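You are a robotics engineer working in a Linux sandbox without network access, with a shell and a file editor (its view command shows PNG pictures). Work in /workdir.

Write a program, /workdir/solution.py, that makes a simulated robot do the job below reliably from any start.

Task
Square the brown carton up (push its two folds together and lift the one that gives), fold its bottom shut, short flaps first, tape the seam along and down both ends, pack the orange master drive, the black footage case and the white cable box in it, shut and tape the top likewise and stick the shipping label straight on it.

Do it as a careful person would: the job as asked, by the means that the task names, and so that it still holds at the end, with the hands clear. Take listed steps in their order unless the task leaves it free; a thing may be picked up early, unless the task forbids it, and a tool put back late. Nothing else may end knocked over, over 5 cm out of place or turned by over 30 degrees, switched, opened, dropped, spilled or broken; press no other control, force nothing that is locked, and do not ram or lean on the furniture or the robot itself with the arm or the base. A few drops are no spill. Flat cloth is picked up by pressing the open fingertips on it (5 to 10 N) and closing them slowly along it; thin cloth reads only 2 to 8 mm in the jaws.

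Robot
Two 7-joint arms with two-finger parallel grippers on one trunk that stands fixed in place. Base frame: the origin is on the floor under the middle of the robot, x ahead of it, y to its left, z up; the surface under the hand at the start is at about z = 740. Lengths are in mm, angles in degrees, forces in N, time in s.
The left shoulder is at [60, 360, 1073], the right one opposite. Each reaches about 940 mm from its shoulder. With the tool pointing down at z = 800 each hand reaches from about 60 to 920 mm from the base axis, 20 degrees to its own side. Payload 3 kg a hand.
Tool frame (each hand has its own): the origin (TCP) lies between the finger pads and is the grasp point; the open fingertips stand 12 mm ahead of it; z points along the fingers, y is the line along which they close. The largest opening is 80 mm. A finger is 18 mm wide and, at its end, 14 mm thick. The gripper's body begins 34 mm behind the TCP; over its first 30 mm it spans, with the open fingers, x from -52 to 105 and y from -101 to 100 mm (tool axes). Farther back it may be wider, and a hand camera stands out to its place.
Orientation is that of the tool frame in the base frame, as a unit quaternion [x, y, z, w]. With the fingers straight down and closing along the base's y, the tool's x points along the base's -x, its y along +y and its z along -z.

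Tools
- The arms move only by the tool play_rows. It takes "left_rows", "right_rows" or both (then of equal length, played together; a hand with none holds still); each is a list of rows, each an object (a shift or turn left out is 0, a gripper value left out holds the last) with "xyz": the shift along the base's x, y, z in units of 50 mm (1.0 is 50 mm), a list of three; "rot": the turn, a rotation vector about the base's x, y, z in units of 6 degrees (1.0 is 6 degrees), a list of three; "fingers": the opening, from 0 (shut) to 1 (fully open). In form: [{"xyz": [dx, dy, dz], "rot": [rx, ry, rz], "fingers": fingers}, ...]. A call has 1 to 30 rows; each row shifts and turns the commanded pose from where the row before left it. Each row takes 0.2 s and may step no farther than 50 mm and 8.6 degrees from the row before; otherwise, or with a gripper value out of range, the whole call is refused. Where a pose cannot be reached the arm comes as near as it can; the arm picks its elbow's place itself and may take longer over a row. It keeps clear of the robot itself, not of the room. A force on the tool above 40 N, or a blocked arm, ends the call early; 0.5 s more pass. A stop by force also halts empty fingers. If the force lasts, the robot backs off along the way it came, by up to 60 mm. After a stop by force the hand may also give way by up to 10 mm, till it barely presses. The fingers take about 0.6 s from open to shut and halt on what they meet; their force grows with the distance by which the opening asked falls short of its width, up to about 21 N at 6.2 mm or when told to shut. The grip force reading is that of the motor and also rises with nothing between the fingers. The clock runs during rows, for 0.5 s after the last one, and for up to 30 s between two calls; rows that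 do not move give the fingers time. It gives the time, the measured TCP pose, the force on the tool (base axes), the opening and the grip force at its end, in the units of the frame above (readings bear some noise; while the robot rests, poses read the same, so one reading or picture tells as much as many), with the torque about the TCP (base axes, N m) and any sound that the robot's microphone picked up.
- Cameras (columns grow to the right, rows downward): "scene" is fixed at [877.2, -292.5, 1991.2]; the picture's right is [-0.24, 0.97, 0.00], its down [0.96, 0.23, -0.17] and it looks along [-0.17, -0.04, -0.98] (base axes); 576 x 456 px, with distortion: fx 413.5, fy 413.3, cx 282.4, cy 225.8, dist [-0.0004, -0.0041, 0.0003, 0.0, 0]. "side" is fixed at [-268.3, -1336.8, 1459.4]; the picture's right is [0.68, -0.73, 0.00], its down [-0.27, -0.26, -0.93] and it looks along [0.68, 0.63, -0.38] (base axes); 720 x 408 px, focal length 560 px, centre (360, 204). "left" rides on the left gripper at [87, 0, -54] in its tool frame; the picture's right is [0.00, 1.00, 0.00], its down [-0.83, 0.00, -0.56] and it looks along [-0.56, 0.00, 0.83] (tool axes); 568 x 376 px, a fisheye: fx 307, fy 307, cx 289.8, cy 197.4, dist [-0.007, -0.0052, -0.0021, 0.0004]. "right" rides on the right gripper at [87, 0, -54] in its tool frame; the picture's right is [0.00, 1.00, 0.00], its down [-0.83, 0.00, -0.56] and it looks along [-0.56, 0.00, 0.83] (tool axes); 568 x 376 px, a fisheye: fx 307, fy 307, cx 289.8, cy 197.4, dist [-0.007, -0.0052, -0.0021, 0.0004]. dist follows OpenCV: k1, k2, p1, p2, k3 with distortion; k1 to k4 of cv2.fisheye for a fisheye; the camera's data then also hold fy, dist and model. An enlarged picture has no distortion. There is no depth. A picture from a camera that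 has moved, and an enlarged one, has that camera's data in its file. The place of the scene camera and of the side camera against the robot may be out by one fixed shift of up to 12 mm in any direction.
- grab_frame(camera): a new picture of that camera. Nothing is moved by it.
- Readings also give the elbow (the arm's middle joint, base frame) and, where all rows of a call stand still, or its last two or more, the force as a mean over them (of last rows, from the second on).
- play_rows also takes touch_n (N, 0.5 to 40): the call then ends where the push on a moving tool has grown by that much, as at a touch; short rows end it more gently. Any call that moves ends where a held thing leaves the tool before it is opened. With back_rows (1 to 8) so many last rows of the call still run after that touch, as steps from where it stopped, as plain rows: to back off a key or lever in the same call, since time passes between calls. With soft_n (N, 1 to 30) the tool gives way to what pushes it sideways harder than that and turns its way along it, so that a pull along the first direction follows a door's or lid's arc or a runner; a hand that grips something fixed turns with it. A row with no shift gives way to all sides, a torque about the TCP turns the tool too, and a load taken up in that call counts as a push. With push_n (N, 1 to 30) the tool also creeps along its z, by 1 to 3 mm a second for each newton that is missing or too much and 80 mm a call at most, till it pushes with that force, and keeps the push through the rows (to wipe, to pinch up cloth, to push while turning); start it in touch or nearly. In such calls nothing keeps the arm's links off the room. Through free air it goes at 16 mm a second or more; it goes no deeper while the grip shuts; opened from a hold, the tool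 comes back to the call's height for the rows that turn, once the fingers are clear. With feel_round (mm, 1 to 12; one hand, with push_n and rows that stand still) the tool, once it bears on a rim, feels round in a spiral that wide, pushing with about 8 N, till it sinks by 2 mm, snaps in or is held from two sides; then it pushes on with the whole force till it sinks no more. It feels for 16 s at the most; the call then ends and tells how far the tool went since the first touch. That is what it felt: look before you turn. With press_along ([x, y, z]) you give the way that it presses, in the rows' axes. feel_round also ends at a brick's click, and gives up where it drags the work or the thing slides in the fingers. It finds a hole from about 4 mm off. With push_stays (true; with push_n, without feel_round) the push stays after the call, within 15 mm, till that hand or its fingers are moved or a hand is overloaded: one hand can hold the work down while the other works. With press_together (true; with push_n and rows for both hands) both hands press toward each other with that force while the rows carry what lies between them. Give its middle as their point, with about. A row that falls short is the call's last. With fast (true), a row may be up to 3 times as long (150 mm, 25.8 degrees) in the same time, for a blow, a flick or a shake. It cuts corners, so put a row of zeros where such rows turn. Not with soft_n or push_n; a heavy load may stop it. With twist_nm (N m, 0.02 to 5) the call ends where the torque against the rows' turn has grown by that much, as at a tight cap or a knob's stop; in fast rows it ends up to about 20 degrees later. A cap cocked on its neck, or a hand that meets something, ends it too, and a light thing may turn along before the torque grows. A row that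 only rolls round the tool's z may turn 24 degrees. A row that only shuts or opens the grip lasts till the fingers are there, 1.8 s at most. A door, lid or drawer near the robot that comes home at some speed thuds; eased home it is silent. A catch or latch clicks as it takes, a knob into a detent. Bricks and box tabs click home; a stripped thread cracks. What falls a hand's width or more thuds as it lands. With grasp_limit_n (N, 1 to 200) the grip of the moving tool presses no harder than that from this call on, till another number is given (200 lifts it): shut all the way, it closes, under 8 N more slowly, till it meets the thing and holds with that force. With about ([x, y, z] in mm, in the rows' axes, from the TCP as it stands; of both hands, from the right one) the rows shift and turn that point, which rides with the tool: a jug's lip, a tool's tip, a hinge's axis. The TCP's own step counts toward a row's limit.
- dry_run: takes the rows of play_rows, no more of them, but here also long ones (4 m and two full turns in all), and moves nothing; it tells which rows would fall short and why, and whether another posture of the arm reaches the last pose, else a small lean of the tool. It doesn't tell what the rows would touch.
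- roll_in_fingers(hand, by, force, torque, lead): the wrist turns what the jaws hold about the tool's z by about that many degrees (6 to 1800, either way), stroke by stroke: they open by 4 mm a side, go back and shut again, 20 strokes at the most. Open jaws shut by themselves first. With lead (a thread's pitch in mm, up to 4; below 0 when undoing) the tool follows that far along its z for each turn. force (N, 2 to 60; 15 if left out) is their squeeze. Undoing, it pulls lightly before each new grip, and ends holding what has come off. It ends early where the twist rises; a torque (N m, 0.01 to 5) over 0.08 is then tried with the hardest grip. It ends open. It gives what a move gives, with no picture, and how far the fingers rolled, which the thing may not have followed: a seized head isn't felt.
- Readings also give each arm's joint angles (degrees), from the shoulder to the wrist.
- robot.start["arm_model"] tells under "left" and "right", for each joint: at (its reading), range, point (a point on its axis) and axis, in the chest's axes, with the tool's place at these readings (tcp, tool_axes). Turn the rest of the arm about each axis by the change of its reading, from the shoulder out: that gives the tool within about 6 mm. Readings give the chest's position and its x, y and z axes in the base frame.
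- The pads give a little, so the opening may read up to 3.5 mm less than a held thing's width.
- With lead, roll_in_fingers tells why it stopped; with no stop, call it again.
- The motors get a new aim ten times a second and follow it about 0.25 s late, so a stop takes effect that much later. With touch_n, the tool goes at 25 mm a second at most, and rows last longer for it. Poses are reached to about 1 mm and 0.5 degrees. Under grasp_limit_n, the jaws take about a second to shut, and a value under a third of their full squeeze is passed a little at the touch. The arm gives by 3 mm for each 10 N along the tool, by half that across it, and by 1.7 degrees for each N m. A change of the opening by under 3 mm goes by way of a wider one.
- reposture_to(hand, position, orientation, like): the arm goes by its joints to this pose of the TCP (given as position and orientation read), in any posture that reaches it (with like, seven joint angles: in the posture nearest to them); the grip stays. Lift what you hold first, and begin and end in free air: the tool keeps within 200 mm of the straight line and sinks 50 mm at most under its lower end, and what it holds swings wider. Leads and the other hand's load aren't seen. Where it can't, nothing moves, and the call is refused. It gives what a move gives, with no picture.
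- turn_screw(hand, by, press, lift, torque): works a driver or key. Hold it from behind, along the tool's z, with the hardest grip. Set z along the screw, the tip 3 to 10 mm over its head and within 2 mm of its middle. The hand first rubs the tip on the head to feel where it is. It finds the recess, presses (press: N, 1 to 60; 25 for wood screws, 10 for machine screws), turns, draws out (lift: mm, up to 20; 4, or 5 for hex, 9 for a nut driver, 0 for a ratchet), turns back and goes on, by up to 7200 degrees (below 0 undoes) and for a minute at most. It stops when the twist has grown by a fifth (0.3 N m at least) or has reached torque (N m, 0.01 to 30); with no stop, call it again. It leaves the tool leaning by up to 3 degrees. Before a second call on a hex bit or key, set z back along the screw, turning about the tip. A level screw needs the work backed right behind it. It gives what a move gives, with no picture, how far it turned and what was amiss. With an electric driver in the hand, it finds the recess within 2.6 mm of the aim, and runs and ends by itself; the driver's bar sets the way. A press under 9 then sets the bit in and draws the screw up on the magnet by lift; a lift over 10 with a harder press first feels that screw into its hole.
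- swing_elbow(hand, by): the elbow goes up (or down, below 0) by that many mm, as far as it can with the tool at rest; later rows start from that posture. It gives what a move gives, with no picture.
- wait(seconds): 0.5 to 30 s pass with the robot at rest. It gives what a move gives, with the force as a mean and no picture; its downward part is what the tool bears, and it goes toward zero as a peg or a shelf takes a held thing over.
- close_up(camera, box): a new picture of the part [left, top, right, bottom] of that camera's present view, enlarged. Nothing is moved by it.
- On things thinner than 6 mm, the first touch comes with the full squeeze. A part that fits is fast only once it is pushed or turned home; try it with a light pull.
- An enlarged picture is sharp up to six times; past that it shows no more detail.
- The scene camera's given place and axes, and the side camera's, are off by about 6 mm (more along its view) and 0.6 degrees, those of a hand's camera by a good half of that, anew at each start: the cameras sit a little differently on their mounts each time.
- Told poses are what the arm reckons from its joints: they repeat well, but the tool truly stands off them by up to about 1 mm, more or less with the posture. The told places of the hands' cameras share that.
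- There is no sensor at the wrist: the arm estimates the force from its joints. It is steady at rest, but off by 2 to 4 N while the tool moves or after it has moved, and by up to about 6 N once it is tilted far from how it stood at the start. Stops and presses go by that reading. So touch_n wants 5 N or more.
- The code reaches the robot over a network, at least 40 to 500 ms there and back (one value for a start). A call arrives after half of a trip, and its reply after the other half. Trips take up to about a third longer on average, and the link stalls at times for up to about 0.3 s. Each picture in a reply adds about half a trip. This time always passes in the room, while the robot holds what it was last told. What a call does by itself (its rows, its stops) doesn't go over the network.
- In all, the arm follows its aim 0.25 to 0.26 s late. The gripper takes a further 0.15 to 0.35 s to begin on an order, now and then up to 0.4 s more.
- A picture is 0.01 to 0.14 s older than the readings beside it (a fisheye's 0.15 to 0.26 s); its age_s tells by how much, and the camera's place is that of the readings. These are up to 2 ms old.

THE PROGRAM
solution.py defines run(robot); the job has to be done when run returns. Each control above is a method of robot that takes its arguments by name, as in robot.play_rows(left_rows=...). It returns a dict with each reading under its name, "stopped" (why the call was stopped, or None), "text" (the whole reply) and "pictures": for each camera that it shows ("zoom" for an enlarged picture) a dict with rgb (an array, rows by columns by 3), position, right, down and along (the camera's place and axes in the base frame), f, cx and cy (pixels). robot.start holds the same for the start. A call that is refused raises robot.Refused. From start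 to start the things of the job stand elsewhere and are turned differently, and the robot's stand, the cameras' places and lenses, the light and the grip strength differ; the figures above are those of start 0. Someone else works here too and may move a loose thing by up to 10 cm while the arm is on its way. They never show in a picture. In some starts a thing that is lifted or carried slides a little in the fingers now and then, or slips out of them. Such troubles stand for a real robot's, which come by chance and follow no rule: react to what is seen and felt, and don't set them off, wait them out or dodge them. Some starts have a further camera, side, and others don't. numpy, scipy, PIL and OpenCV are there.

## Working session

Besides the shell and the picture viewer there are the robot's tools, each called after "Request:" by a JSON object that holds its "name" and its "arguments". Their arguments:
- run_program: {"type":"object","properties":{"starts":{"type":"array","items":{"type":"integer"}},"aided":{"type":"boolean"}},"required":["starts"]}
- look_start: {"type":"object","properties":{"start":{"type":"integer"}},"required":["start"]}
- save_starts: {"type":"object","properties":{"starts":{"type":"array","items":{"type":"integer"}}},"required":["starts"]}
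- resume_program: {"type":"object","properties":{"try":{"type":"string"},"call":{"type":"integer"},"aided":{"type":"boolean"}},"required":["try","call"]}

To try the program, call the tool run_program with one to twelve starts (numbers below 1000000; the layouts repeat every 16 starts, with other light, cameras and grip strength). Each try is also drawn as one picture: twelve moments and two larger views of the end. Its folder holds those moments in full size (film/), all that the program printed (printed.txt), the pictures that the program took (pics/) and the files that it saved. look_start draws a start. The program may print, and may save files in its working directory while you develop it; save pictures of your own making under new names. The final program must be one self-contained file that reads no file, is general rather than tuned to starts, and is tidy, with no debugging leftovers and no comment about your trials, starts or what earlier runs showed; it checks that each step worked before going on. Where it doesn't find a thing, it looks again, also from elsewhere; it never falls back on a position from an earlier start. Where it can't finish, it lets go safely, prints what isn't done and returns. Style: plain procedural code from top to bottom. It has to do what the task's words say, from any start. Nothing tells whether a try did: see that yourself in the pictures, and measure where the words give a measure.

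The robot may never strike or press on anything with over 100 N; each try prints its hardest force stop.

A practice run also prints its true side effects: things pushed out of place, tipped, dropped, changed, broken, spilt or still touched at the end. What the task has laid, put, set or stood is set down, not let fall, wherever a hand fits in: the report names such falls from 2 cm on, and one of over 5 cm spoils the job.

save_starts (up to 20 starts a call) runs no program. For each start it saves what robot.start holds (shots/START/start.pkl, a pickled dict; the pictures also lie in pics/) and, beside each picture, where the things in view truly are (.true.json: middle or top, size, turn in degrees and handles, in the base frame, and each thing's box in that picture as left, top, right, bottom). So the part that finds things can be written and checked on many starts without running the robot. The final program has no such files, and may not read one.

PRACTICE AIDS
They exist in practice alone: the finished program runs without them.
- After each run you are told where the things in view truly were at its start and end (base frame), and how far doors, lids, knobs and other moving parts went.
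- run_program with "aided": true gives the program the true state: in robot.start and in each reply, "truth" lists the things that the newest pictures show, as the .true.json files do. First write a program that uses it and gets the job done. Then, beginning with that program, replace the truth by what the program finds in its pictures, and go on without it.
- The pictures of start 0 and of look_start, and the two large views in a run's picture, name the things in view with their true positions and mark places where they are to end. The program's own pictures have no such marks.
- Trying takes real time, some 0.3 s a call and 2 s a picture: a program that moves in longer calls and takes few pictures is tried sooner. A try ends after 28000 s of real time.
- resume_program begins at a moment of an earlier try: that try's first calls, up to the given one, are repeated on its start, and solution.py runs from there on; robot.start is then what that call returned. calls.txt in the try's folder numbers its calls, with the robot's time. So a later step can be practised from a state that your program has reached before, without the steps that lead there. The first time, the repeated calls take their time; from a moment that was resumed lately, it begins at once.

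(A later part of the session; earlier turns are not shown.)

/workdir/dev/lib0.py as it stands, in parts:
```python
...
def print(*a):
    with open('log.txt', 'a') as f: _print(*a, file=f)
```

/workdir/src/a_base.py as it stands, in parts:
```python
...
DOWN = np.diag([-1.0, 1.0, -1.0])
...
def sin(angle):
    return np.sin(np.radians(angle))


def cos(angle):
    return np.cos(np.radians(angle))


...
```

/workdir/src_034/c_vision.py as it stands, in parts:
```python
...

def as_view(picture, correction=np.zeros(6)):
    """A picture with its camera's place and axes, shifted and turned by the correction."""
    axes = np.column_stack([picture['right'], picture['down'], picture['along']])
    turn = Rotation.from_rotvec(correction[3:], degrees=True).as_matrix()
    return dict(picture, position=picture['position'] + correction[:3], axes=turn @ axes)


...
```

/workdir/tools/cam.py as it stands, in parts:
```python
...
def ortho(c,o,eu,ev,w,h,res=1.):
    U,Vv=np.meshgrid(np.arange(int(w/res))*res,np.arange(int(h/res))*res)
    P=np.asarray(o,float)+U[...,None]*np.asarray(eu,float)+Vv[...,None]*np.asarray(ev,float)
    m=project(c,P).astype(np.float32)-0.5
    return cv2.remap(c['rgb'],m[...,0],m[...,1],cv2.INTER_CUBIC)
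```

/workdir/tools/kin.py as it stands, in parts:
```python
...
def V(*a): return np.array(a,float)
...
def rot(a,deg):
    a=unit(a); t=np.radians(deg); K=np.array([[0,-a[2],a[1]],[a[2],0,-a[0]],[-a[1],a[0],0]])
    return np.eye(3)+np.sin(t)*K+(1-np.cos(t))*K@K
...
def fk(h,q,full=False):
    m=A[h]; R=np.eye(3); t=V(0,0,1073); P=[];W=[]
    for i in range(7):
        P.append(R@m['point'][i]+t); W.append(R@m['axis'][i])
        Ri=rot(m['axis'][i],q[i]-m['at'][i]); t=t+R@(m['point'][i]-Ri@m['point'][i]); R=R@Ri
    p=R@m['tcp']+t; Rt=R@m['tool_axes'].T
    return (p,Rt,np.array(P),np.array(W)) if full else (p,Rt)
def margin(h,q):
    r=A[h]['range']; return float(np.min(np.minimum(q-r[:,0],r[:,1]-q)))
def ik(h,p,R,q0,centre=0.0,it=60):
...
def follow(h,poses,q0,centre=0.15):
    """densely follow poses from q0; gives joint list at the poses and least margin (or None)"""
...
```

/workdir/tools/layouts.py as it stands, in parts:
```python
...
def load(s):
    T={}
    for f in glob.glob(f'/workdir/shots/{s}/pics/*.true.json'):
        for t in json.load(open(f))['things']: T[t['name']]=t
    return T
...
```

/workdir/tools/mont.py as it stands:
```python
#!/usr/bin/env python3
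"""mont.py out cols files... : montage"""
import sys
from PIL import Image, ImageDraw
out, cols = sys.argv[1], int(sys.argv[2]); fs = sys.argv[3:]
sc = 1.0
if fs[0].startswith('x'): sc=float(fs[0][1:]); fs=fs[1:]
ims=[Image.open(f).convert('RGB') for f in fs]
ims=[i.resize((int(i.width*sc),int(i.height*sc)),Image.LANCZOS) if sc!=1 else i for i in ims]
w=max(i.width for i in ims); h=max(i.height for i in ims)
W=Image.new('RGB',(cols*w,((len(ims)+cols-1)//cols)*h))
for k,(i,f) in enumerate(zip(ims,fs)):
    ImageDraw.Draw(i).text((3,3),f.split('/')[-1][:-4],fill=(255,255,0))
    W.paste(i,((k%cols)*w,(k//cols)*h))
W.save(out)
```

View /tmp/m.png

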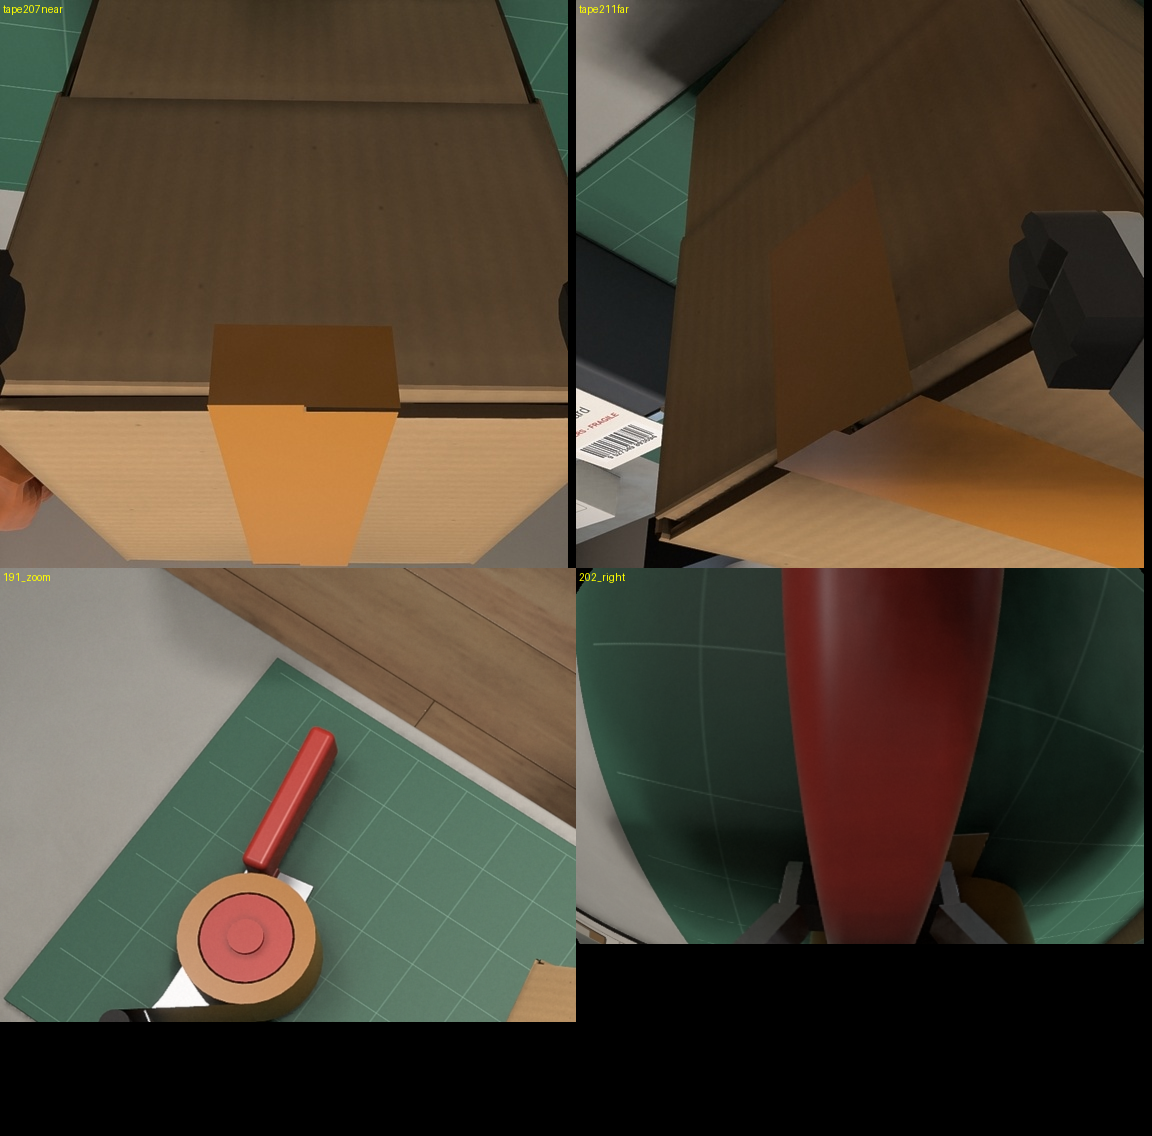

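```bash
cd /workdir && ls runs | tr '\n' ' ' | head -c 1500; echo; ls runs/011*/pics runs/010*/pics runs/003*/pics runs/002*/pics 2>/dev/null | grep png | tr '\n' ' '; ls shots/2/pics; python3 - <<'E'
import json,glob
for f in sorted(glob.glob('/workdir/shots/2/pics/*.true.json')):
    d=json.load(open(f)); 
    L=d if isinstance(d,list) else d.get('things',d)
    for t in L:
        if any(k in str(t)[:80] for k in ('gun','tape')): print(f[-22:],t)
E
```

```text
002_start2 003_start2 004_start2 005_start2 006_start2 007_start2 008_start2 009_start2 010_start2 011_start2 012_start2 013_start2 014_start2 015_start2 016_start2 017_start2 018_start2 019_start2 020_start2 021_start2 022_start2 023_start2 024_start2 025_start2 026_start2 027_start2 028_start2 029_start0 029_start10 029_start12 029_start15 029_start3 029_start9 030_start2 031_start2 032_start2 033_start2 034_start0 034_start1 034_start10 034_start4 034_start5 034_start9 035_start1 036_start1 037_start1 038_start1 
000_left.png 000_right.png 000_scene.png 000_side.png 001_zoom.png 002_zoom.png 003_zoom.png 004_zoom.png 005_zoom.png 006_zoom.png 007_zoom.png 008_zoom.png 009_zoom.png 010_zoom.png 011_zoom.png 000_left.png 000_right.png 000_scene.png 000_side.png 008_zoom.png 009_zoom.png 013_zoom.png 021_zoom.png 000_left.png 000_right.png 000_scene.png 000_side.png 002_right.png 006_right.png 010_zoom.png 014_zoom.png 015_right.png 000_left.json
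000_left.png
000_left.true.json
000_right.json
000_right.png
000_right.true.json
000_scene.json
000_scene.png
000_scene.true.json
000_side.json
000_side.png
000_side.true.json
```

```bash
cd /workdir && python3 tools/mont.py /tmp/m.png 4 x0.5 runs/002_start2/pics/0*_zoom.png runs/003_start2/pics/0*_zoom.png
```

```text
(no output)
```

View /tmp/m.png

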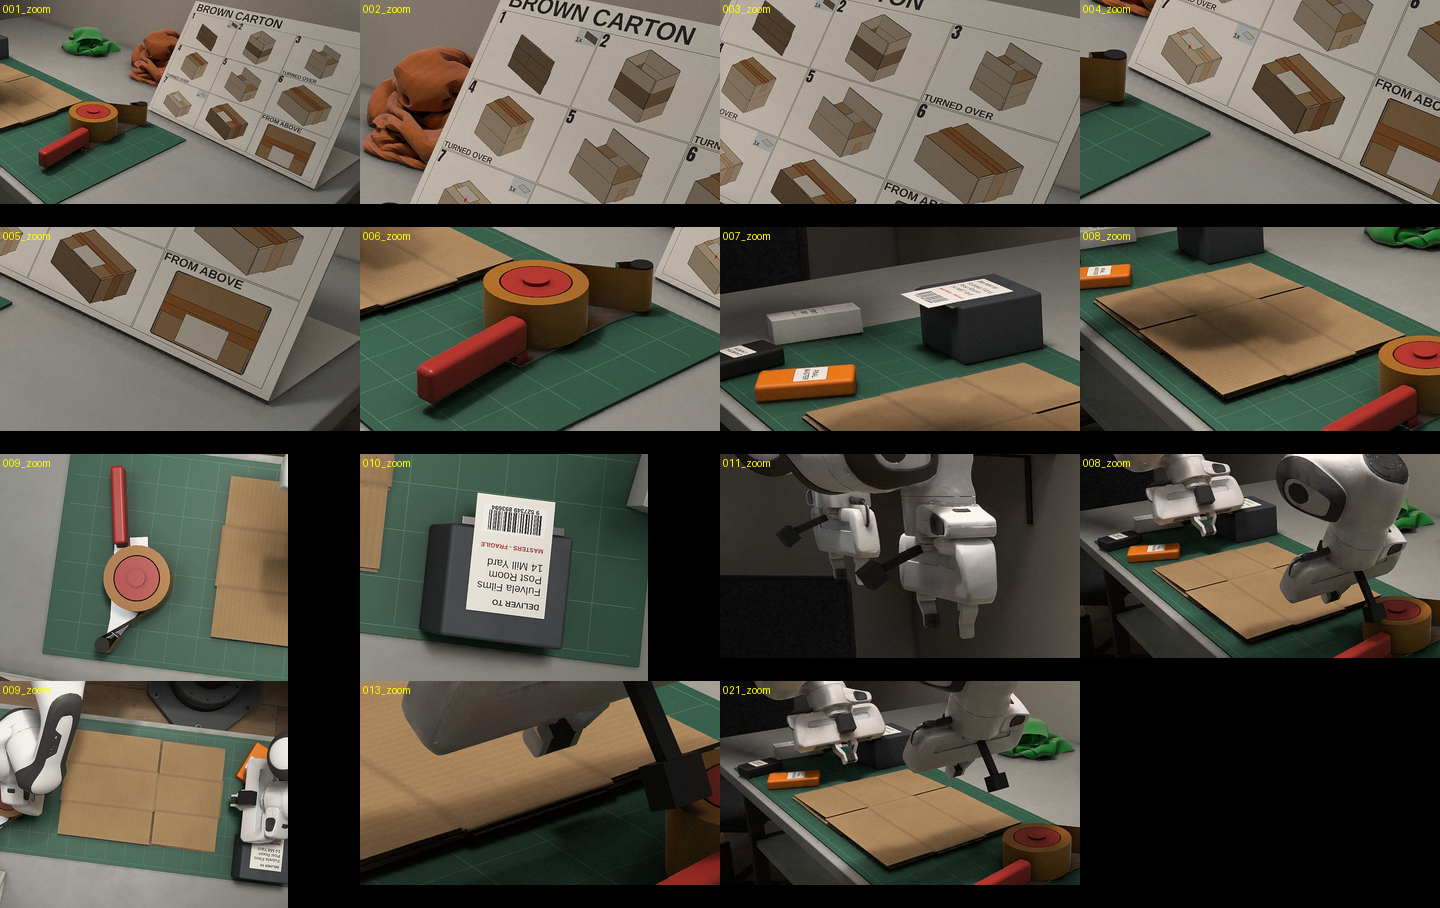

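```bash
cd /workdir && python3 - <<'E'
import json,glob
for s in range(16):
    d=json.load(open(f'shots/{s}/pics/000_scene.true.json'))
    L=d if isinstance(d,list) else d.get('things',d)
    for t in L:
        if 'mat' in t['name'] or 'table' in t['name'] or 'bench' in t['name']: print(s,{k:v for k,v in t.items() if k!='box'})
E
python3 tools/mont.py /tmp/m.png 4 x0.6 $(for s in 0 1 2 3 4 5 6 7 8 9 10 11 12 13 14 15; do echo shots/$s/pics/000_scene.png; done)
```

```text
0 {'name': 'green packing mat', 'centre': [637.0, -202.0, 742.0], 'size': [960.0, 370.0, 4.0], 'yaw': -90.0, 'tilt': 0, 'foot_top_z': [740.0, 744.0]}
1 {'name': 'green packing mat', 'centre': [495.0, -270.0, 742.0], 'size': [960.0, 370.0, 4.0], 'yaw': -90.0, 'tilt': 0, 'foot_top_z': [740.0, 744.0]}
2 {'name': 'green packing mat', 'centre': [595.0, -270.0, 742.0], 'size': [960.0, 370.0, 4.0], 'yaw': -90.0, 'tilt': 0, 'foot_top_z': [740.0, 744.0]}
3 {'name': 'green packing mat', 'centre': [545.0, -170.0, 742.0], 'size': [960.0, 370.0, 4.0], 'yaw': -90.0, 'tilt': 0, 'foot_top_z': [740.0, 744.0]}
4 {'name': 'green packing mat', 'centre': [695.0, -220.0, 742.0], 'size': [960.0, 370.0, 4.0], 'yaw': -90.0, 'tilt': 0, 'foot_top_z': [740.0, 744.0]}
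5 {'name': 'green packing mat', 'centre': [545.0, -220.0, 742.0], 'size': [960.0, 370.0, 4.0], 'yaw': -90.0, 'tilt': 0, 'foot_top_z': [740.0, 744.0]}
6 {'name': 'green packing mat', 'centre': [636.0, -219.0, 742.0], 'size': [960.0, 370.0, 4.0], 'yaw': -91.0, 'tilt': 0, 'foot_top_z': [740.0, 744.0]}
7 {'name': 'green packing mat', 'centre': [545.0, -320.0, 742.0], 'size': [960.0, 370.0, 4.0], 'yaw': -90.0, 'tilt': 0, 'foot_top_z': [740.0, 744.0]}
8 {'name': 'green packing mat', 'centre': [595.0, -170.0, 742.0], 'size': [960.0, 370.0, 4.0], 'yaw': -90.0, 'tilt': 0, 'foot_top_z': [740.0, 744.0]}
9 {'name': 'green packing mat', 'centre': [545.0, -320.0, 742.0], 'size': [960.0, 370.0, 4.0], 'yaw': -90.0, 'tilt': 0, 'foot_top_z': [740.0, 744.0]}
10 {'name': 'green packing mat', 'centre': [588.0, -157.0, 742.0], 'size': [960.0, 370.0, 4.0], 'yaw': -90.0, 'tilt': 0, 'foot_top_z': [740.0, 744.0]}
11 {'name': 'green packing mat', 'centre': [545.0, -304.0, 742.0], 'size': [960.0, 370.0, 4.0], 'yaw': -90.0, 'tilt': 0, 'foot_top_z': [740.0, 744.0]}
12 {'name': 'green packing mat', 'centre': [540.0, -268.0, 742.0], 'size': [960.0, 370.0, 4.0], 'yaw': -89.0, 'tilt': 0, 'foot_top_z': [740.0, 744.0]}
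13 {'name': 'green packing mat', 'centre': [495.0, -270.0, 742.0], 'size': [960.0, 370.0, 4.0], 'yaw': -90.0, 'tilt': 0, 'foot_top_z': [740.0, 744.0]}
14 {'name': 'green packing mat', 'centre': [537.0, -267.0, 742.0], 'size': [960.0, 370.0, 4.0], 'yaw': -91.0, 'tilt': 0, 'foot_top_z': [740.0, 744.0]}
15 {'name': 'green packing mat', 'centre': [595.0, -220.0, 742.0], 'size': [960.0, 370.0, 4.0], 'yaw': -90.0, 'tilt': 0, 'foot_top_z': [740.0, 744.0]}
```

View /tmp/m.png

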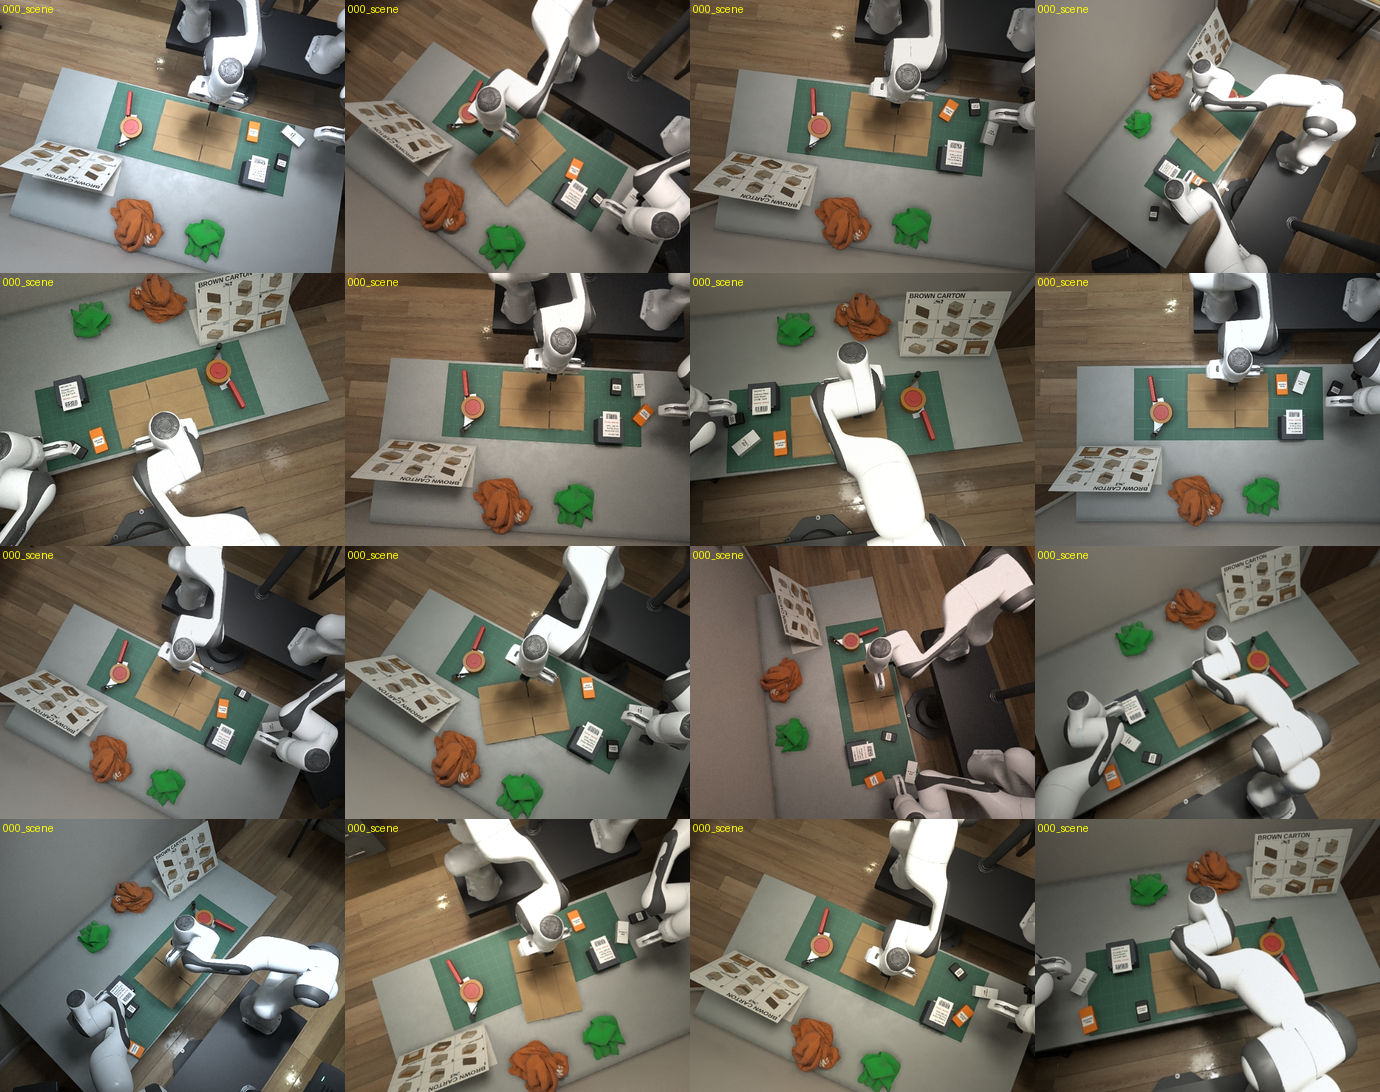

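```bash
cd /workdir && cat tools/cam.py | head -40; cat tools/kin.py; cat tools/mock.py; python3 - <<'E'
import json,glob
for s in (1,2,4):
    d=json.load(open(f'shots/{s}/pics/000_scene.true.json'))
    L=d if isinstance(d,list) else d.get('things',d)
    m=[t for t in L if 'mat' in t['name']][0]['centre']
    for t in L:
        if 'carton ' not in t['name'] and 'centre' in t: print(s,t['name'],[round(a-b) for a,b in zip(t['centre'],m)],t.get('size'),t.get('yaw'))
E
```

```text
import json, numpy as np, cv2
from PIL import Image
np.set_printoptions(precision=1, suppress=True, linewidth=200)
def load(png):
    c=json.load(open(png[:-4]+'.json'))
    for k in ('position','right','down','along','dist'):
        if k in c: c[k]=np.array(c[k],float)
    c['rgb']=np.array(Image.open(png).convert('RGB')); return c
def ray(c,u,v):
    x=(u-c['cx'])/c['f']; y=(v-c['cy'])/c.get('fy',c['f'])
    if c.get('model')=='fisheye':
        r=np.hypot(x,y); t=r; k=c['dist']
        for _ in range(8): t=r/(1+k[0]*t**2+k[1]*t**4+k[2]*t**6+k[3]*t**8)
        s=np.tan(t)/max(r,1e-9); x*=s; y*=s
    d=c['along']+x*c['right']+y*c['down']; return d/np.linalg.norm(d)
def onplane(c,u,v,val,n=(0,0,1)):
    n=np.array(n,float); d=ray(c,u,v); return c['position']+d*(val-c['position']@n)/(d@n)
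def tri(obs):
    A=np.zeros((3,3)); b=np.zeros(3)
    for c,u,v in obs:
        d=ray(c,u,v); M=np.eye(3)-np.outer(d,d); A+=M; b+=M@c['position']
    return np.linalg.solve(A,b)
def project(c,P):
    d=np.asarray(P,float)-c['position']; x,y,z=d@c['right'],d@c['down'],d@c['along']
    if c.get('model')=='fisheye':
        r=np.hypot(x,y)+1e-9; t=np.arctan2(r,z); k=c['dist']; s=t*(1+k[0]*t**2+k[1]*t**4+k[2]*t**6+k[3]*t**8)/r
    else: s=1/z
    return np.stack([c['cx']+c['f']*x*s,c['cy']+c.get('fy',c['f'])*y*s],-1)
def ortho(c,o,eu,ev,w,h,res=1.):
    U,Vv=np.meshgrid(np.arange(int(w/res))*res,np.arange(int(h/res))*res)
    P=np.asarray(o,float)+U[...,None]*np.asarray(eu,float)+Vv[...,None]*np.asarray(ev,float)
    m=project(c,P).astype(np.float32)-0.5
    return cv2.remap(c['rgb'],m[...,0],m[...,1],cv2.INTER_CUBIC)
import numpy as np, pickle
from scipy.spatial.transform import Rotation as Rot
from scipy.optimize import least_squares
np.set_printoptions(precision=0, suppress=True, linewidth=200)
M=pickle.load(open('/workdir/shots/0/start.pkl','rb'))['arm_model']
X,Y,Z=np.eye(3); DOWN=np.diag([-1.,1,-1])
def V(*a): return np.array(a,float)
def unit(v): v=np.asarray(v,float); return v/np.linalg.norm(v)
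def rot(a,deg):
    a=unit(a); t=np.radians(deg); K=np.array([[0,-a[2],a[1]],[a[2],0,-a[0]],[-a[1],a[0],0]])
    return np.eye(3)+np.sin(t)*K+(1-np.cos(t))*K@K
def frame(z,x):
    z=unit(z); x=np.asarray(x,float); x=unit(x-z*(x@z)); return np.column_stack([x,np.cross(z,x),z])
A={h:{k:np.array(v,float) for k,v in M[h].items()} for h in M}
def fk(h,q,full=False):
    m=A[h]; R=np.eye(3); t=V(0,0,1073); P=[];W=[]
    for i in range(7):
        P.append(R@m['point'][i]+t); W.append(R@m['axis'][i])
        Ri=rot(m['axis'][i],q[i]-m['at'][i]); t=t+R@(m['point'][i]-Ri@m['point'][i]); R=R@Ri
    p=R@m['tcp']+t; Rt=R@m['tool_axes'].T
    return (p,Rt,np.array(P),np.array(W)) if full else (p,Rt)
def margin(h,q):
    r=A[h]['range']; return float(np.min(np.minimum(q-r[:,0],r[:,1]-q)))
def ik(h,p,R,q0,centre=0.0,it=60):
    q=np.array(q0,float); r=A[h]['range']; mid=r.mean(1); half=(r[:,1]-r[:,0])/2
    for k in range(it):
        pp,RR,P,W=fk(h,q,True)
        e=np.r_[(p-pp)/300,Rot.from_matrix(R@RR.T).as_rotvec()]
        if np.linalg.norm(e)<1e-4 and (k>it*0.6 or not centre): break
        J=np.vstack([np.cross(W,pp-P).T/300,W.T])
        for _ in range(2):
            d=np.linalg.lstsq(J,e,rcond=None)[0]; J[:,((q>=r[:,1])&(d>0))|((q<=r[:,0])&(d<0))]=0
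        Ji=J.T@np.linalg.inv(J@J.T+1e-4*np.eye(6)); d=Ji@e
        if centre and k<it*0.6: d+=(np.eye(7)-Ji@J)@(-centre*((q-mid)/half)**5-np.eye(7)[2]*np.radians(q[2])*0.15)
        d*=min(1,0.3/max(np.abs(d).max(),1e-9))
        q=np.clip(q+np.degrees(d),r[:,0],r[:,1])
    return q,np.linalg.norm(e)<3e-3
def solutions(h,p,R,n=30,seed=0):
    rs=np.random.RandomState(seed); r=A[h]['range']; out=[]
    for i in range(n):
        q,ok=ik(h,p,R,A[h]['at'] if i==0 else rs.uniform(r[:,0],r[:,1])*[.6,.7,.6,1,1,1,1],centre=0.5,it=100)
        if ok and all(np.abs(q-o).max()>25 for o in out): out.append(q)
    return sorted(out,key=lambda q:-margin(h,q))
def follow(h,poses,q0,centre=0.15):
    """densely follow poses from q0; gives joint list at the poses and least margin (or None)"""
    q=np.array(q0,float); out=[]; worst=1e9; p0,R0=fk(h,q)
    for p,R in poses:
        w=Rot.from_matrix(R@R0.T).as_rotvec(); n=int(max(np.linalg.norm(p-p0)/25,np.linalg.norm(w)*57.3/6))+1
        for i in range(1,n+1):
            q,ok=ik(h,p0+(p-p0)*i/n,Rot.from_rotvec(w*i/n).as_matrix()@R0,q,centre=centre,it=12)
            if not ok: return out,None
            worst=min(worst,margin(h,q))
        out.append(q); p0,R0=p,R
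    return out,worst
"""runs the steps on a kinematic stand-in: finds python errors and reach problems"""
import sys,os,pickle; sys.path.insert(0,'/workdir/tools')
import kin, layouts
os.makedirs('/tmp/mock',exist_ok=True); os.chdir('/tmp/mock')
exec(open('/workdir/solution.py').read())
class Robot:
    class Refused(Exception): pass
    def __init__(s):
        s.q={h:kin.A[h]['at'].copy() for h in SIDE}; s.c={h:kin.fk(h,s.q[h]) for h in SIDE}; s.o=dict.fromkeys(SIDE,80); s.t=0; s.start=s.reply(); s.said=set()
    def reply(s):
        r={'stopped':None,'time':round(s.t)}
        for h in SIDE: r.update({h+'_position':s.c[h][0],h+'_orientation':Rotation.from_matrix(s.c[h][1]).as_quat(),h+'_wrist_force':[0,0,0],h+'_wrist_torque':[0,0,0],h+'_opening':s.o[h],h+'_joint angles':s.q[h]})
        return r
    def bad(s,h,what):
        f=sys._getframe()
        while f.f_code.co_name in('bad','play_rows','reposture_to','call','move','go','shift','touch','reposture','roller','fingers'): f=f.f_back
        k=(h,D['step'])
        if k not in s.said: s.said.add(k); print(f"   {D['step']} {f.f_code.co_name}:{f.f_lineno} {h} {what} at {fm(s.c[h][0])} q {fm(s.q[h])}")
    def play_rows(s,**k):
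        for h in SIDE:
            for row in k.get(h+'_rows',[]):
                p,R=s.c[h]; assert np.linalg.norm(row['xyz'])<=1.0001 and np.linalg.norm(row['rot'])*6<=8.6
                s.c[h]=(p+np.array(row['xyz'])*50,Rotation.from_rotvec(np.array(row['rot'])*6,degrees=True).as_matrix()@R)
                if 'fingers' in row: s.o[h]=row['fingers']*80; assert 0<=row['fingers']<=1
                s.q[h],ok=kin.ik(h,*s.c[h],s.q[h],centre=0.15,it=8)
                if not ok: s.q[h],ok=kin.ik(h,*s.c[h],s.q[h],it=30)
                if not ok: s.bad(h,'unreachable')
        s.t+=0.7+0.2*len(k.get('left_rows') or k['right_rows']); return s.reply()
    def reposture_to(s,hand,position,orientation,like):
        s.c[hand]=(np.array(position),Rotation.from_quat(orientation).as_matrix()); s.q[hand],ok=kin.ik(hand,*s.c[hand],like,it=100); s.t+=2
        if not ok: s.bad(hand,'no posture')
        return s.reply()
    def wait(s,seconds): return s.reply()
def require(c,t): pass
def nothing(*a,**k): pass
dbg_label=check_undisturbed=check_item=hand_view=find_gun=find_label=find_items=overview=nothing
def dbg(*a):
    if a[0] in('drag','spot') or VERBOSE: print('  ',*a)
def dbg_step(n,name): D['step']=n; return n in STEPSET or n==0
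def survey(): park()
dbg_tape=nothing
def close_view(*a): return dict(position=Z,axes=np.eye(3))
def fit_outline(*a,**k): return vec(53,0,0),1
def find_flat_carton(): return state['carton']
_drag=drag_flat_carton
def drag_flat_carton(route): _drag(route); state['carton']=route[-1]; print('   flat drag')
def find_carton(shape,*v): park(); return v
def look_round():
    T=layouts.load(L); sp=lambda n,a:vec(*T[n]['centre'][:2],T[n]['yaw']+a); park()
    state['mat']=m=sp('green packing mat',90); state['label']=sp('shipping label',90)
    state['gun']=vec(*at(m,(-24,-371,0))[:2],11); c=sp('brown carton',0); state['carton']=vec(*at(c,(85,0,0))[:2],c[2])
    for n in ITEMS: state['items'][n]=sp(n,90)
    print(L,'work',work_spot(),'pack',packing_spot(),round(np.linalg.norm(packing_spot()[:2]-SHOULDER['left'])))
STEPS[0]=('look',look_round)
VERBOSE='-v' in sys.argv
STEPSET=eval(sys.argv[2]) if len(sys.argv)>2 else range(99)
for L in eval(sys.argv[1]):
    r=Robot(); run(r)
print('sim time',round(r.t))
1 brown carton [0, 20, 4] [240.0, 101.0, 4.0] -14.0
1 orange master drive [-19, 261, 13] [56.0, 105.0, 22.0] -83.0
1 black footage case [33, 424, 14] [50.0, 85.0, 24.0] -98.0
1 white cable box [-57, 557, 14] [52.0, 110.0, 32.0] 83.0
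1 shipping label [90, 310, 77] [76.0, 114.0, 0.0] -90.0
1 label feeder [116, 310, 39] [120.0, 118.0, 75.0] -90.0
1 green packing mat [0, 0, 0] [960.0, 370.0, 4.0] -90.0
1 red tape gun [9, -346, 31] [307.0, 125.0, 58.0] 10.0
2 brown carton [-15, 85, 4] [240.0, 101.0, 4.0] -90.0
2 orange master drive [-116, 280, 13] [56.0, 105.0, 22.0] -115.0
2 black footage case [-147, 405, 14] [50.0, 85.0, 24.0] 100.0
2 white cable box [-27, 487, 17] [52.0, 110.0, 32.0] 79.0
2 shipping label [90, 310, 77] [76.0, 114.0, 0.0] -90.0
2 green packing mat [0, 0, 0] [960.0, 370.0, 4.0] -90.0
2 label feeder [116, 310, 39] [120.0, 118.0, 75.0] -90.0
4 brown carton [-39, 39, 4] [240.0, 101.0, 4.0] -90.0
4 orange master drive [-112, 244, 13] [56.0, 105.0, 22.0] 96.0
4 black footage case [-128, 342, 14] [50.0, 85.0, 24.0] -46.0
4 white cable box [-51, 533, 16] [52.0, 110.0, 32.0] 171.0
4 shipping label [90, 310, 77] [76.0, 114.0, 0.0] -90.0
4 green packing mat [0, 0, 0] [960.0, 370.0, 4.0] -90.0
4 label feeder [116, 310, 39] [120.0, 118.0, 75.0] -90.0
```

```bash
cd /workdir && ls runs/034_start1/pics | grep scene.png | head -5; PYTHONPATH=tools python3 - <<'E'
from cam import *
import pickle
from scipy.spatial.transform import Rotation
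st=pickle.load(open('runs/038_start1/state4.pkl','rb'))[0]
c=load('runs/038_start1/pics/190_scene.png'); k=st['correction']; print(st['mat'])
T=Rotation.from_rotvec(k[3:],degrees=True).as_matrix(); c['position']=c['position']+k[:3]
for n in ('right','down','along'): c[n]=T@c[n]
im=ortho(c,(-100,-1000,740),(0,1,0),(1,0,0),1600,1250,1.6).copy()
for x in range(0,1100,100): cv2.line(im,(0,int((x+100)/1.6)),(1000,int((x+100)/1.6)),(255,255,0),1); cv2.putText(im,str(x),(0,int((x+100)/1.6)),0,.5,(255,255,255))
for y in range(-900,600,100): cv2.line(im,(int((y+1000)/1.6),0),(int((y+1000)/1.6),15),(255,255,0),1); cv2.putText(im,str(y),(int((y+1000)/1.6)-15,30),0,.4,(255,255,255))
Image.fromarray(im).save('/tmp/m.png')
E
```

```text
000_scene.png
005_scene.png
024_scene.png
025_scene.png
032_scene.pngTraceback (most recent call last):
  File "<stdin>", line 1, in <module>
  File "/workdir/tools/cam.py", line 1, in <module>
    import json, numpy as np, cv2
ModuleNotFoundError: No module named 'cv2'
```

View /tmp/m.png

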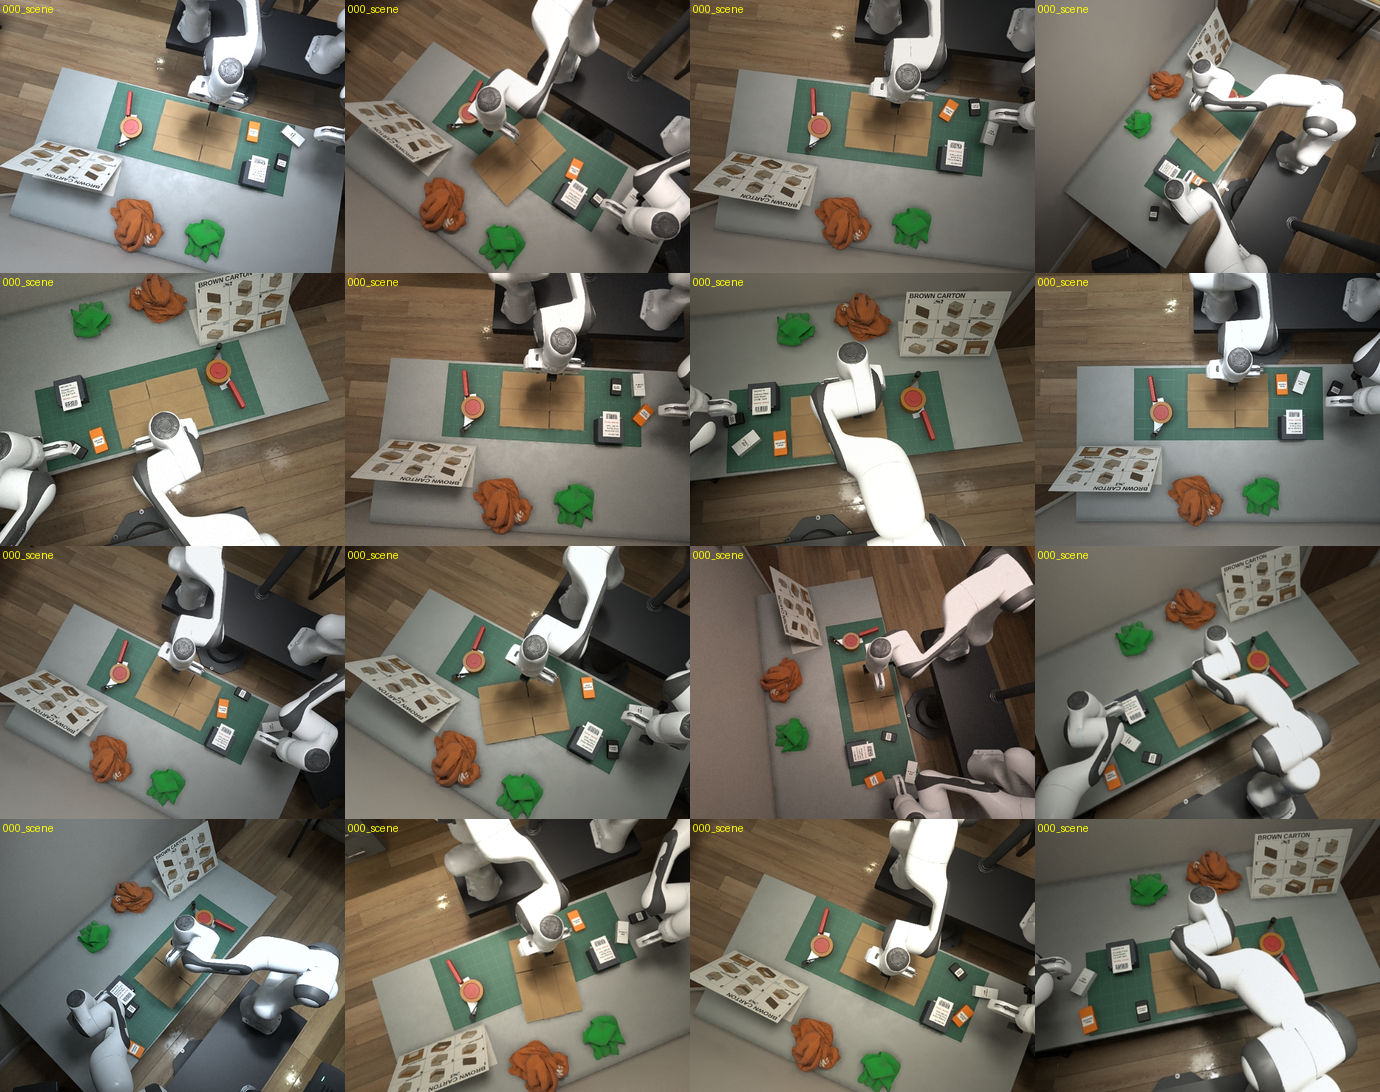

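```bash
cd /workdir && PYTHONPATH=tools:$PYTHONPATH python3 - <<'E'
from cam import *
import pickle
from scipy.spatial.transform import Rotation
st=pickle.load(open('runs/038_start1/state4.pkl','rb'))[0]
c=load('runs/038_start1/pics/190_scene.png'); k=st['correction']; print(st['mat'])
T=Rotation.from_rotvec(k[3:],degrees=True).as_matrix(); c['position']=c['position']+k[:3]
for n in ('right','down','along'): c[n]=T@c[n]
im=ortho(c,(-100,-1000,740),(0,1,0),(1,0,0),1600,1250,1.6).copy()
for x in range(0,1100,100): cv2.line(im,(0,int((x+100)/1.6)),(1000,int((x+100)/1.6)),(255,255,0),1); cv2.putText(im,str(x),(0,int((x+100)/1.6)),0,.5,(255,255,255))
for y in range(-900,600,100): cv2.line(im,(int((y+1000)/1.6),0),(int((y+1000)/1.6),15),(255,255,0),1); cv2.putText(im,str(y),(int((y+1000)/1.6)-15,30),0,.4,(255,255,255))
Image.fromarray(im).save('/tmp/o.png')
E
```

```text
[ 496.2 -270.1    0.1]
```

View /tmp/o.png

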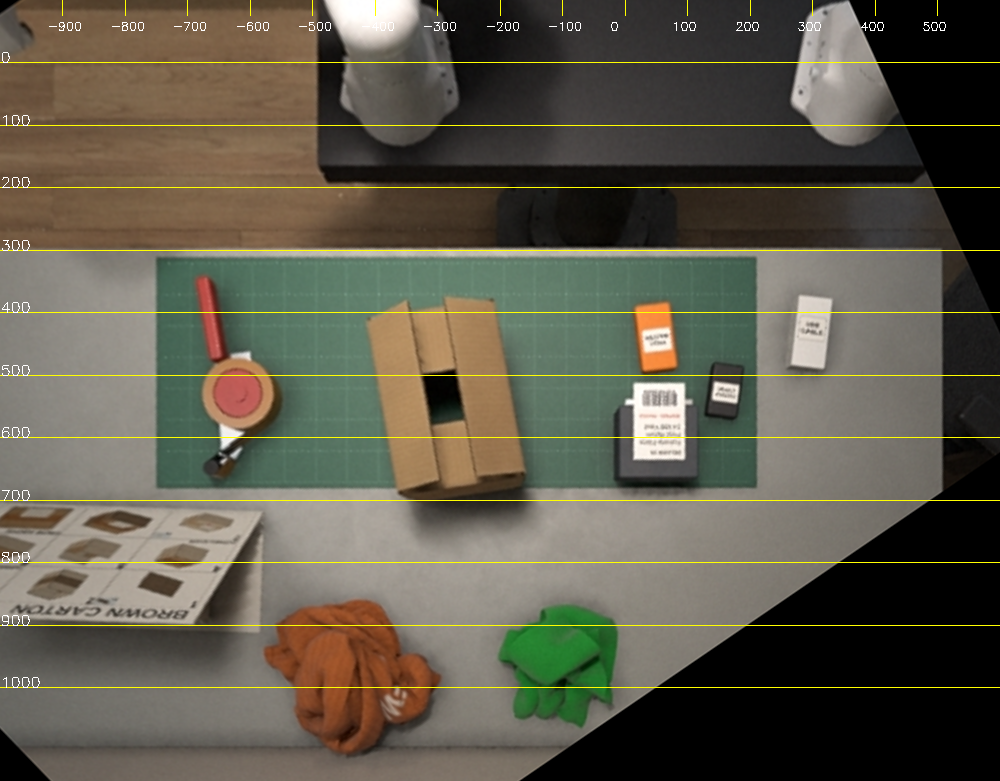

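```bash
cd /workdir
cat > tools/caps.py <<'E'
import numpy as np, kin
from kin import rot,X,Y,Z,DOWN,V
DH=[(0,333,0),(0,0,-90),(0,316,90),(82.5,0,90),(-82.5,384,-90),(0,0,90),(88,0,90)]
def frames(h,q):
    qs=[q[0],q[1],q[2],-q[3],q[4],180-q[5],q[6]+45]; p=V(60,360 if h=='left' else -360,740); R=np.eye(3); out=[(p,R)]
    for (a,d,al),t in zip(DH,qs):
        p=p+R[:,0]*a; R=R@rot(X,al); p=p+R[:,2]*d; R=R@rot(Z,t); out.append((p,R))
    out.append((p+R[:,2]*210.4,R@rot(Z,-45))); return out
CAPS={'base':(0,(-70,0,50),(0,0,60),75),'col':(0,(0,0,60),(0,0,280),58),'l1':(1,(0,0,-150),(0,-70,0),57),'sh':(2,(0,0,-76),(0,0,76),60),'l2':(2,(0,0,70),(0,-150,0),56),
 'up':(3,(0,0,-220),(0,0,-70),56),'el':(4,(0,0,-62),(0,0,62),57),'fa':(5,(0,0,-310),(0,0,-210),57),'fb':(5,(0,80,-190),(0,90,-20),34),'w':(6,(0,0,-85),(0,0,8),48),'w7':(7,(0,0,-45),(0,0,80),47)}
def spheres(h,q,names):
    F=frames(h,q); out=[]
    for n in names:
        i,a,b,r=CAPS[n]
        for c in np.linspace(a,b,7): out.append((*(F[i][0]+F[i][1]@c),r))
    return np.array(out)
HAND=np.array([(s*x,y,z) for s in(-1,1) for y in range(-102,103,17) for x,z in((20,-34),(25,-70),(30,-108))]+[(x,y,z) for y in(-15,15) for x,z in((-52,-40),(-52,-77),(77,-62),(99,-46),(112,-62),(90,-79),(60,-100))])
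GUN=np.array([(x,y,z) for x in np.linspace(0,128,7) for y in(-12,12) for z in(-14,18)]+[(-62+54*np.cos(a),25+54*np.sin(a),z) for a in np.arange(0,6.28,.4) for z in(-24,24)])
def pts(pose,P): return np.c_[pose[0]+P@pose[1].T,np.zeros(len(P))]
def gap(a,b): return float((np.linalg.norm(a[:,None,:3]-b[None,:,:3],axis=2)-a[:,None,3]-b[None,:,3]).min())
def slab(a,x0,x1,top=740):
    dx=np.maximum(np.maximum(x0-a[:,0],a[:,0]-x1),0); dz=np.maximum(a[:,2]-top,0)
    inside=np.minimum(np.minimum(a[:,0]-x0,x1-a[:,0]),top-a[:,2])
    return float((np.where(inside>0,-inside,np.hypot(dx,dz))-a[:,3]).min())
def gun_pose(spot,top,x,z,lean,y=0):
    ax=rot(Y,-lean)@np.column_stack([-Z,X,-Y]); T=rot(Z,spot[2])
    return T@(V(x,y,top+z)-ax@V(168,-35,0))+V(spot[0],spot[1],0),T@ax@DOWN
def clear(q,mat):
    pose=kin.fk('right',q); body=spheres('right',q,['base','col','l1','sh','l2','up']); w=spheres('right',q,['w','w7','fb']); H=pts(pose,HAND); G=pts(pose,GUN); al=np.vstack([H,G,w])
    return np.array([gap(H,body),gap(G,body),gap(w,body),min(slab(al,mat-200,2000),slab(al,mat-185,2000,744)),slab(al,-200,165),kin.margin('right',np.array(q))])
if __name__=='__main__':
    q=[-47,-5,12,160,48,108,-59]; print(frames('right',q)[-1],kin.fk('right',q))
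    q2,_=kin.ik('right',*gun_pose((568,-270,10.3),933,-140.6,5,72),q); print(q2,clear(q2,495))
    q2,_=kin.ik('right',*gun_pose((568,-270,10.3),933,-129.6,13,55),q); print(q2,clear(q2,495)); print(clear(q,495))
E
cd tools && python3 caps.py
```

```text
(array([ 289., -316.,  997.]), array([[ 1., -0., -0.],
       [ 0., -0.,  1.],
       [-0., -1., -0.]])) (array([ 289., -319.,  997.]), array([[-1.,  0., -0.],
       [-0.,  0.,  1.],
       [ 0.,  1., -0.]]))
[-48. -10.  11. 161.  47. 113. -52.] [ 54. -11. 133. 173. 206.  13.]
[-46. -14.  14. 155.  55. 117. -27.] [ 93.  55. 160. 226. 267.  19.]
[ 62.   3. 143. 147. 185.  14.]
```

```bash
cd /workdir/tools && cat > spots.py <<'E'
from caps import *
import sys
end=123.6
def path(spot,top,L=100):
    st=[(end+32,10,-4),(end+24,-54,-4),(end-7,-54,-4),(end,16,35),(15,10,12),(-40,8,30),(10-end,7,45),(-end-6,13,55),(-end-15,5,66),(-end-16,0,77),(-end-16,-5,88),(-end-16,-9,L),(-end-6,-30,L),(-end-6,-52,L),(-end-8,-54,60),(-end-9,-54,30)]
    return [gun_pose(spot,top,*s) for s in st]
def test(spot,top,mat,L=100):
    P=path(spot,top,L); q,ok=kin.ik('right',*P[0],[-24,45,23,81,67,96,60],centre=.1)
    qs,w=kin.follow('right',P,q)
    if w is None or not ok: return None,qs
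    return np.array([clear(q,mat) for q in qs]).min(0),qs
if __name__=='__main__':
  for mat,top,xs,ys,yaws in eval(sys.argv[1]):
    res=[]
    for x in xs:
      for y in ys:
        for yaw in yaws:
            c,qs=test((x,y,yaw),top,mat)
            if c is not None: res.append((min(c[:5].min(),c[5]*3),x,y,yaw,c,qs[1],qs[13]))
    print(mat,top,len(res))
    for r in sorted(res,key=lambda r:-r[0])[:8]: print(round(r[0]),*r[1:])
E
time python3 spots.py "[(495,850,range(510,560,10),range(-270,-130,30),(-25,-15,-8,0,8))]"
```

```text
495 850 66
1 530 -180 8 [14. 32. 64.  1. 29.  1.] [-1. 48.  1. 85. 84. 96. 51.] [ -16.   36.   -0.  159.   67.   84. -114.]
0 510 -150 -25 [151. 245.   8.   2.   7.   0.] [ -6.  28.   2. 119. 107.  78.  35.] [ 133.  -82. -139.  158.  118.   56. -161.]
0 540 -150 -15 [129. 228.  10.  15.  19.   0.] [ -4.  37.   2. 104.  99.  81.  42.] [ 116.  -80. -135.  160.   99.   34. -144.]
0 530 -150 -15 [126. 226.   0.  12.  17.   0.] [ -4.  36.   2. 106.  99.  82.  41.] [ 116.  -80. -136.  161.   99.   35. -146.]
0 550 -180 -15 [118. 211.  12.   9.  23.   0.] [ -7.  39.   2. 101.  96.  83.  44.] [ 108.  -79. -135.  162.   89.   30. -136.]
0 510 -180 8 [ 1. 29. 27. 21. 29.  0.] [-1. 45.  1. 90. 83. 96. 48.] [-115.  -76.  131.  159.   94.  149. -126.]
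0 520 -180 8 [ 7. 33. 34. 11. 29.  0.] [-1. 46.  1. 88. 83. 96. 50.] [-115.  -76.  130.  158.   95.  150. -125.]
0 520 -150 8 [31. 61. 26. 11. 29.  0.] [ 1. 47.  1. 88. 85. 94. 50.] [-109.  -72.  131.  161.  104.  148. -118.]
real	0m19.589s
user	0m19.158s
sys	0m0.080s
```

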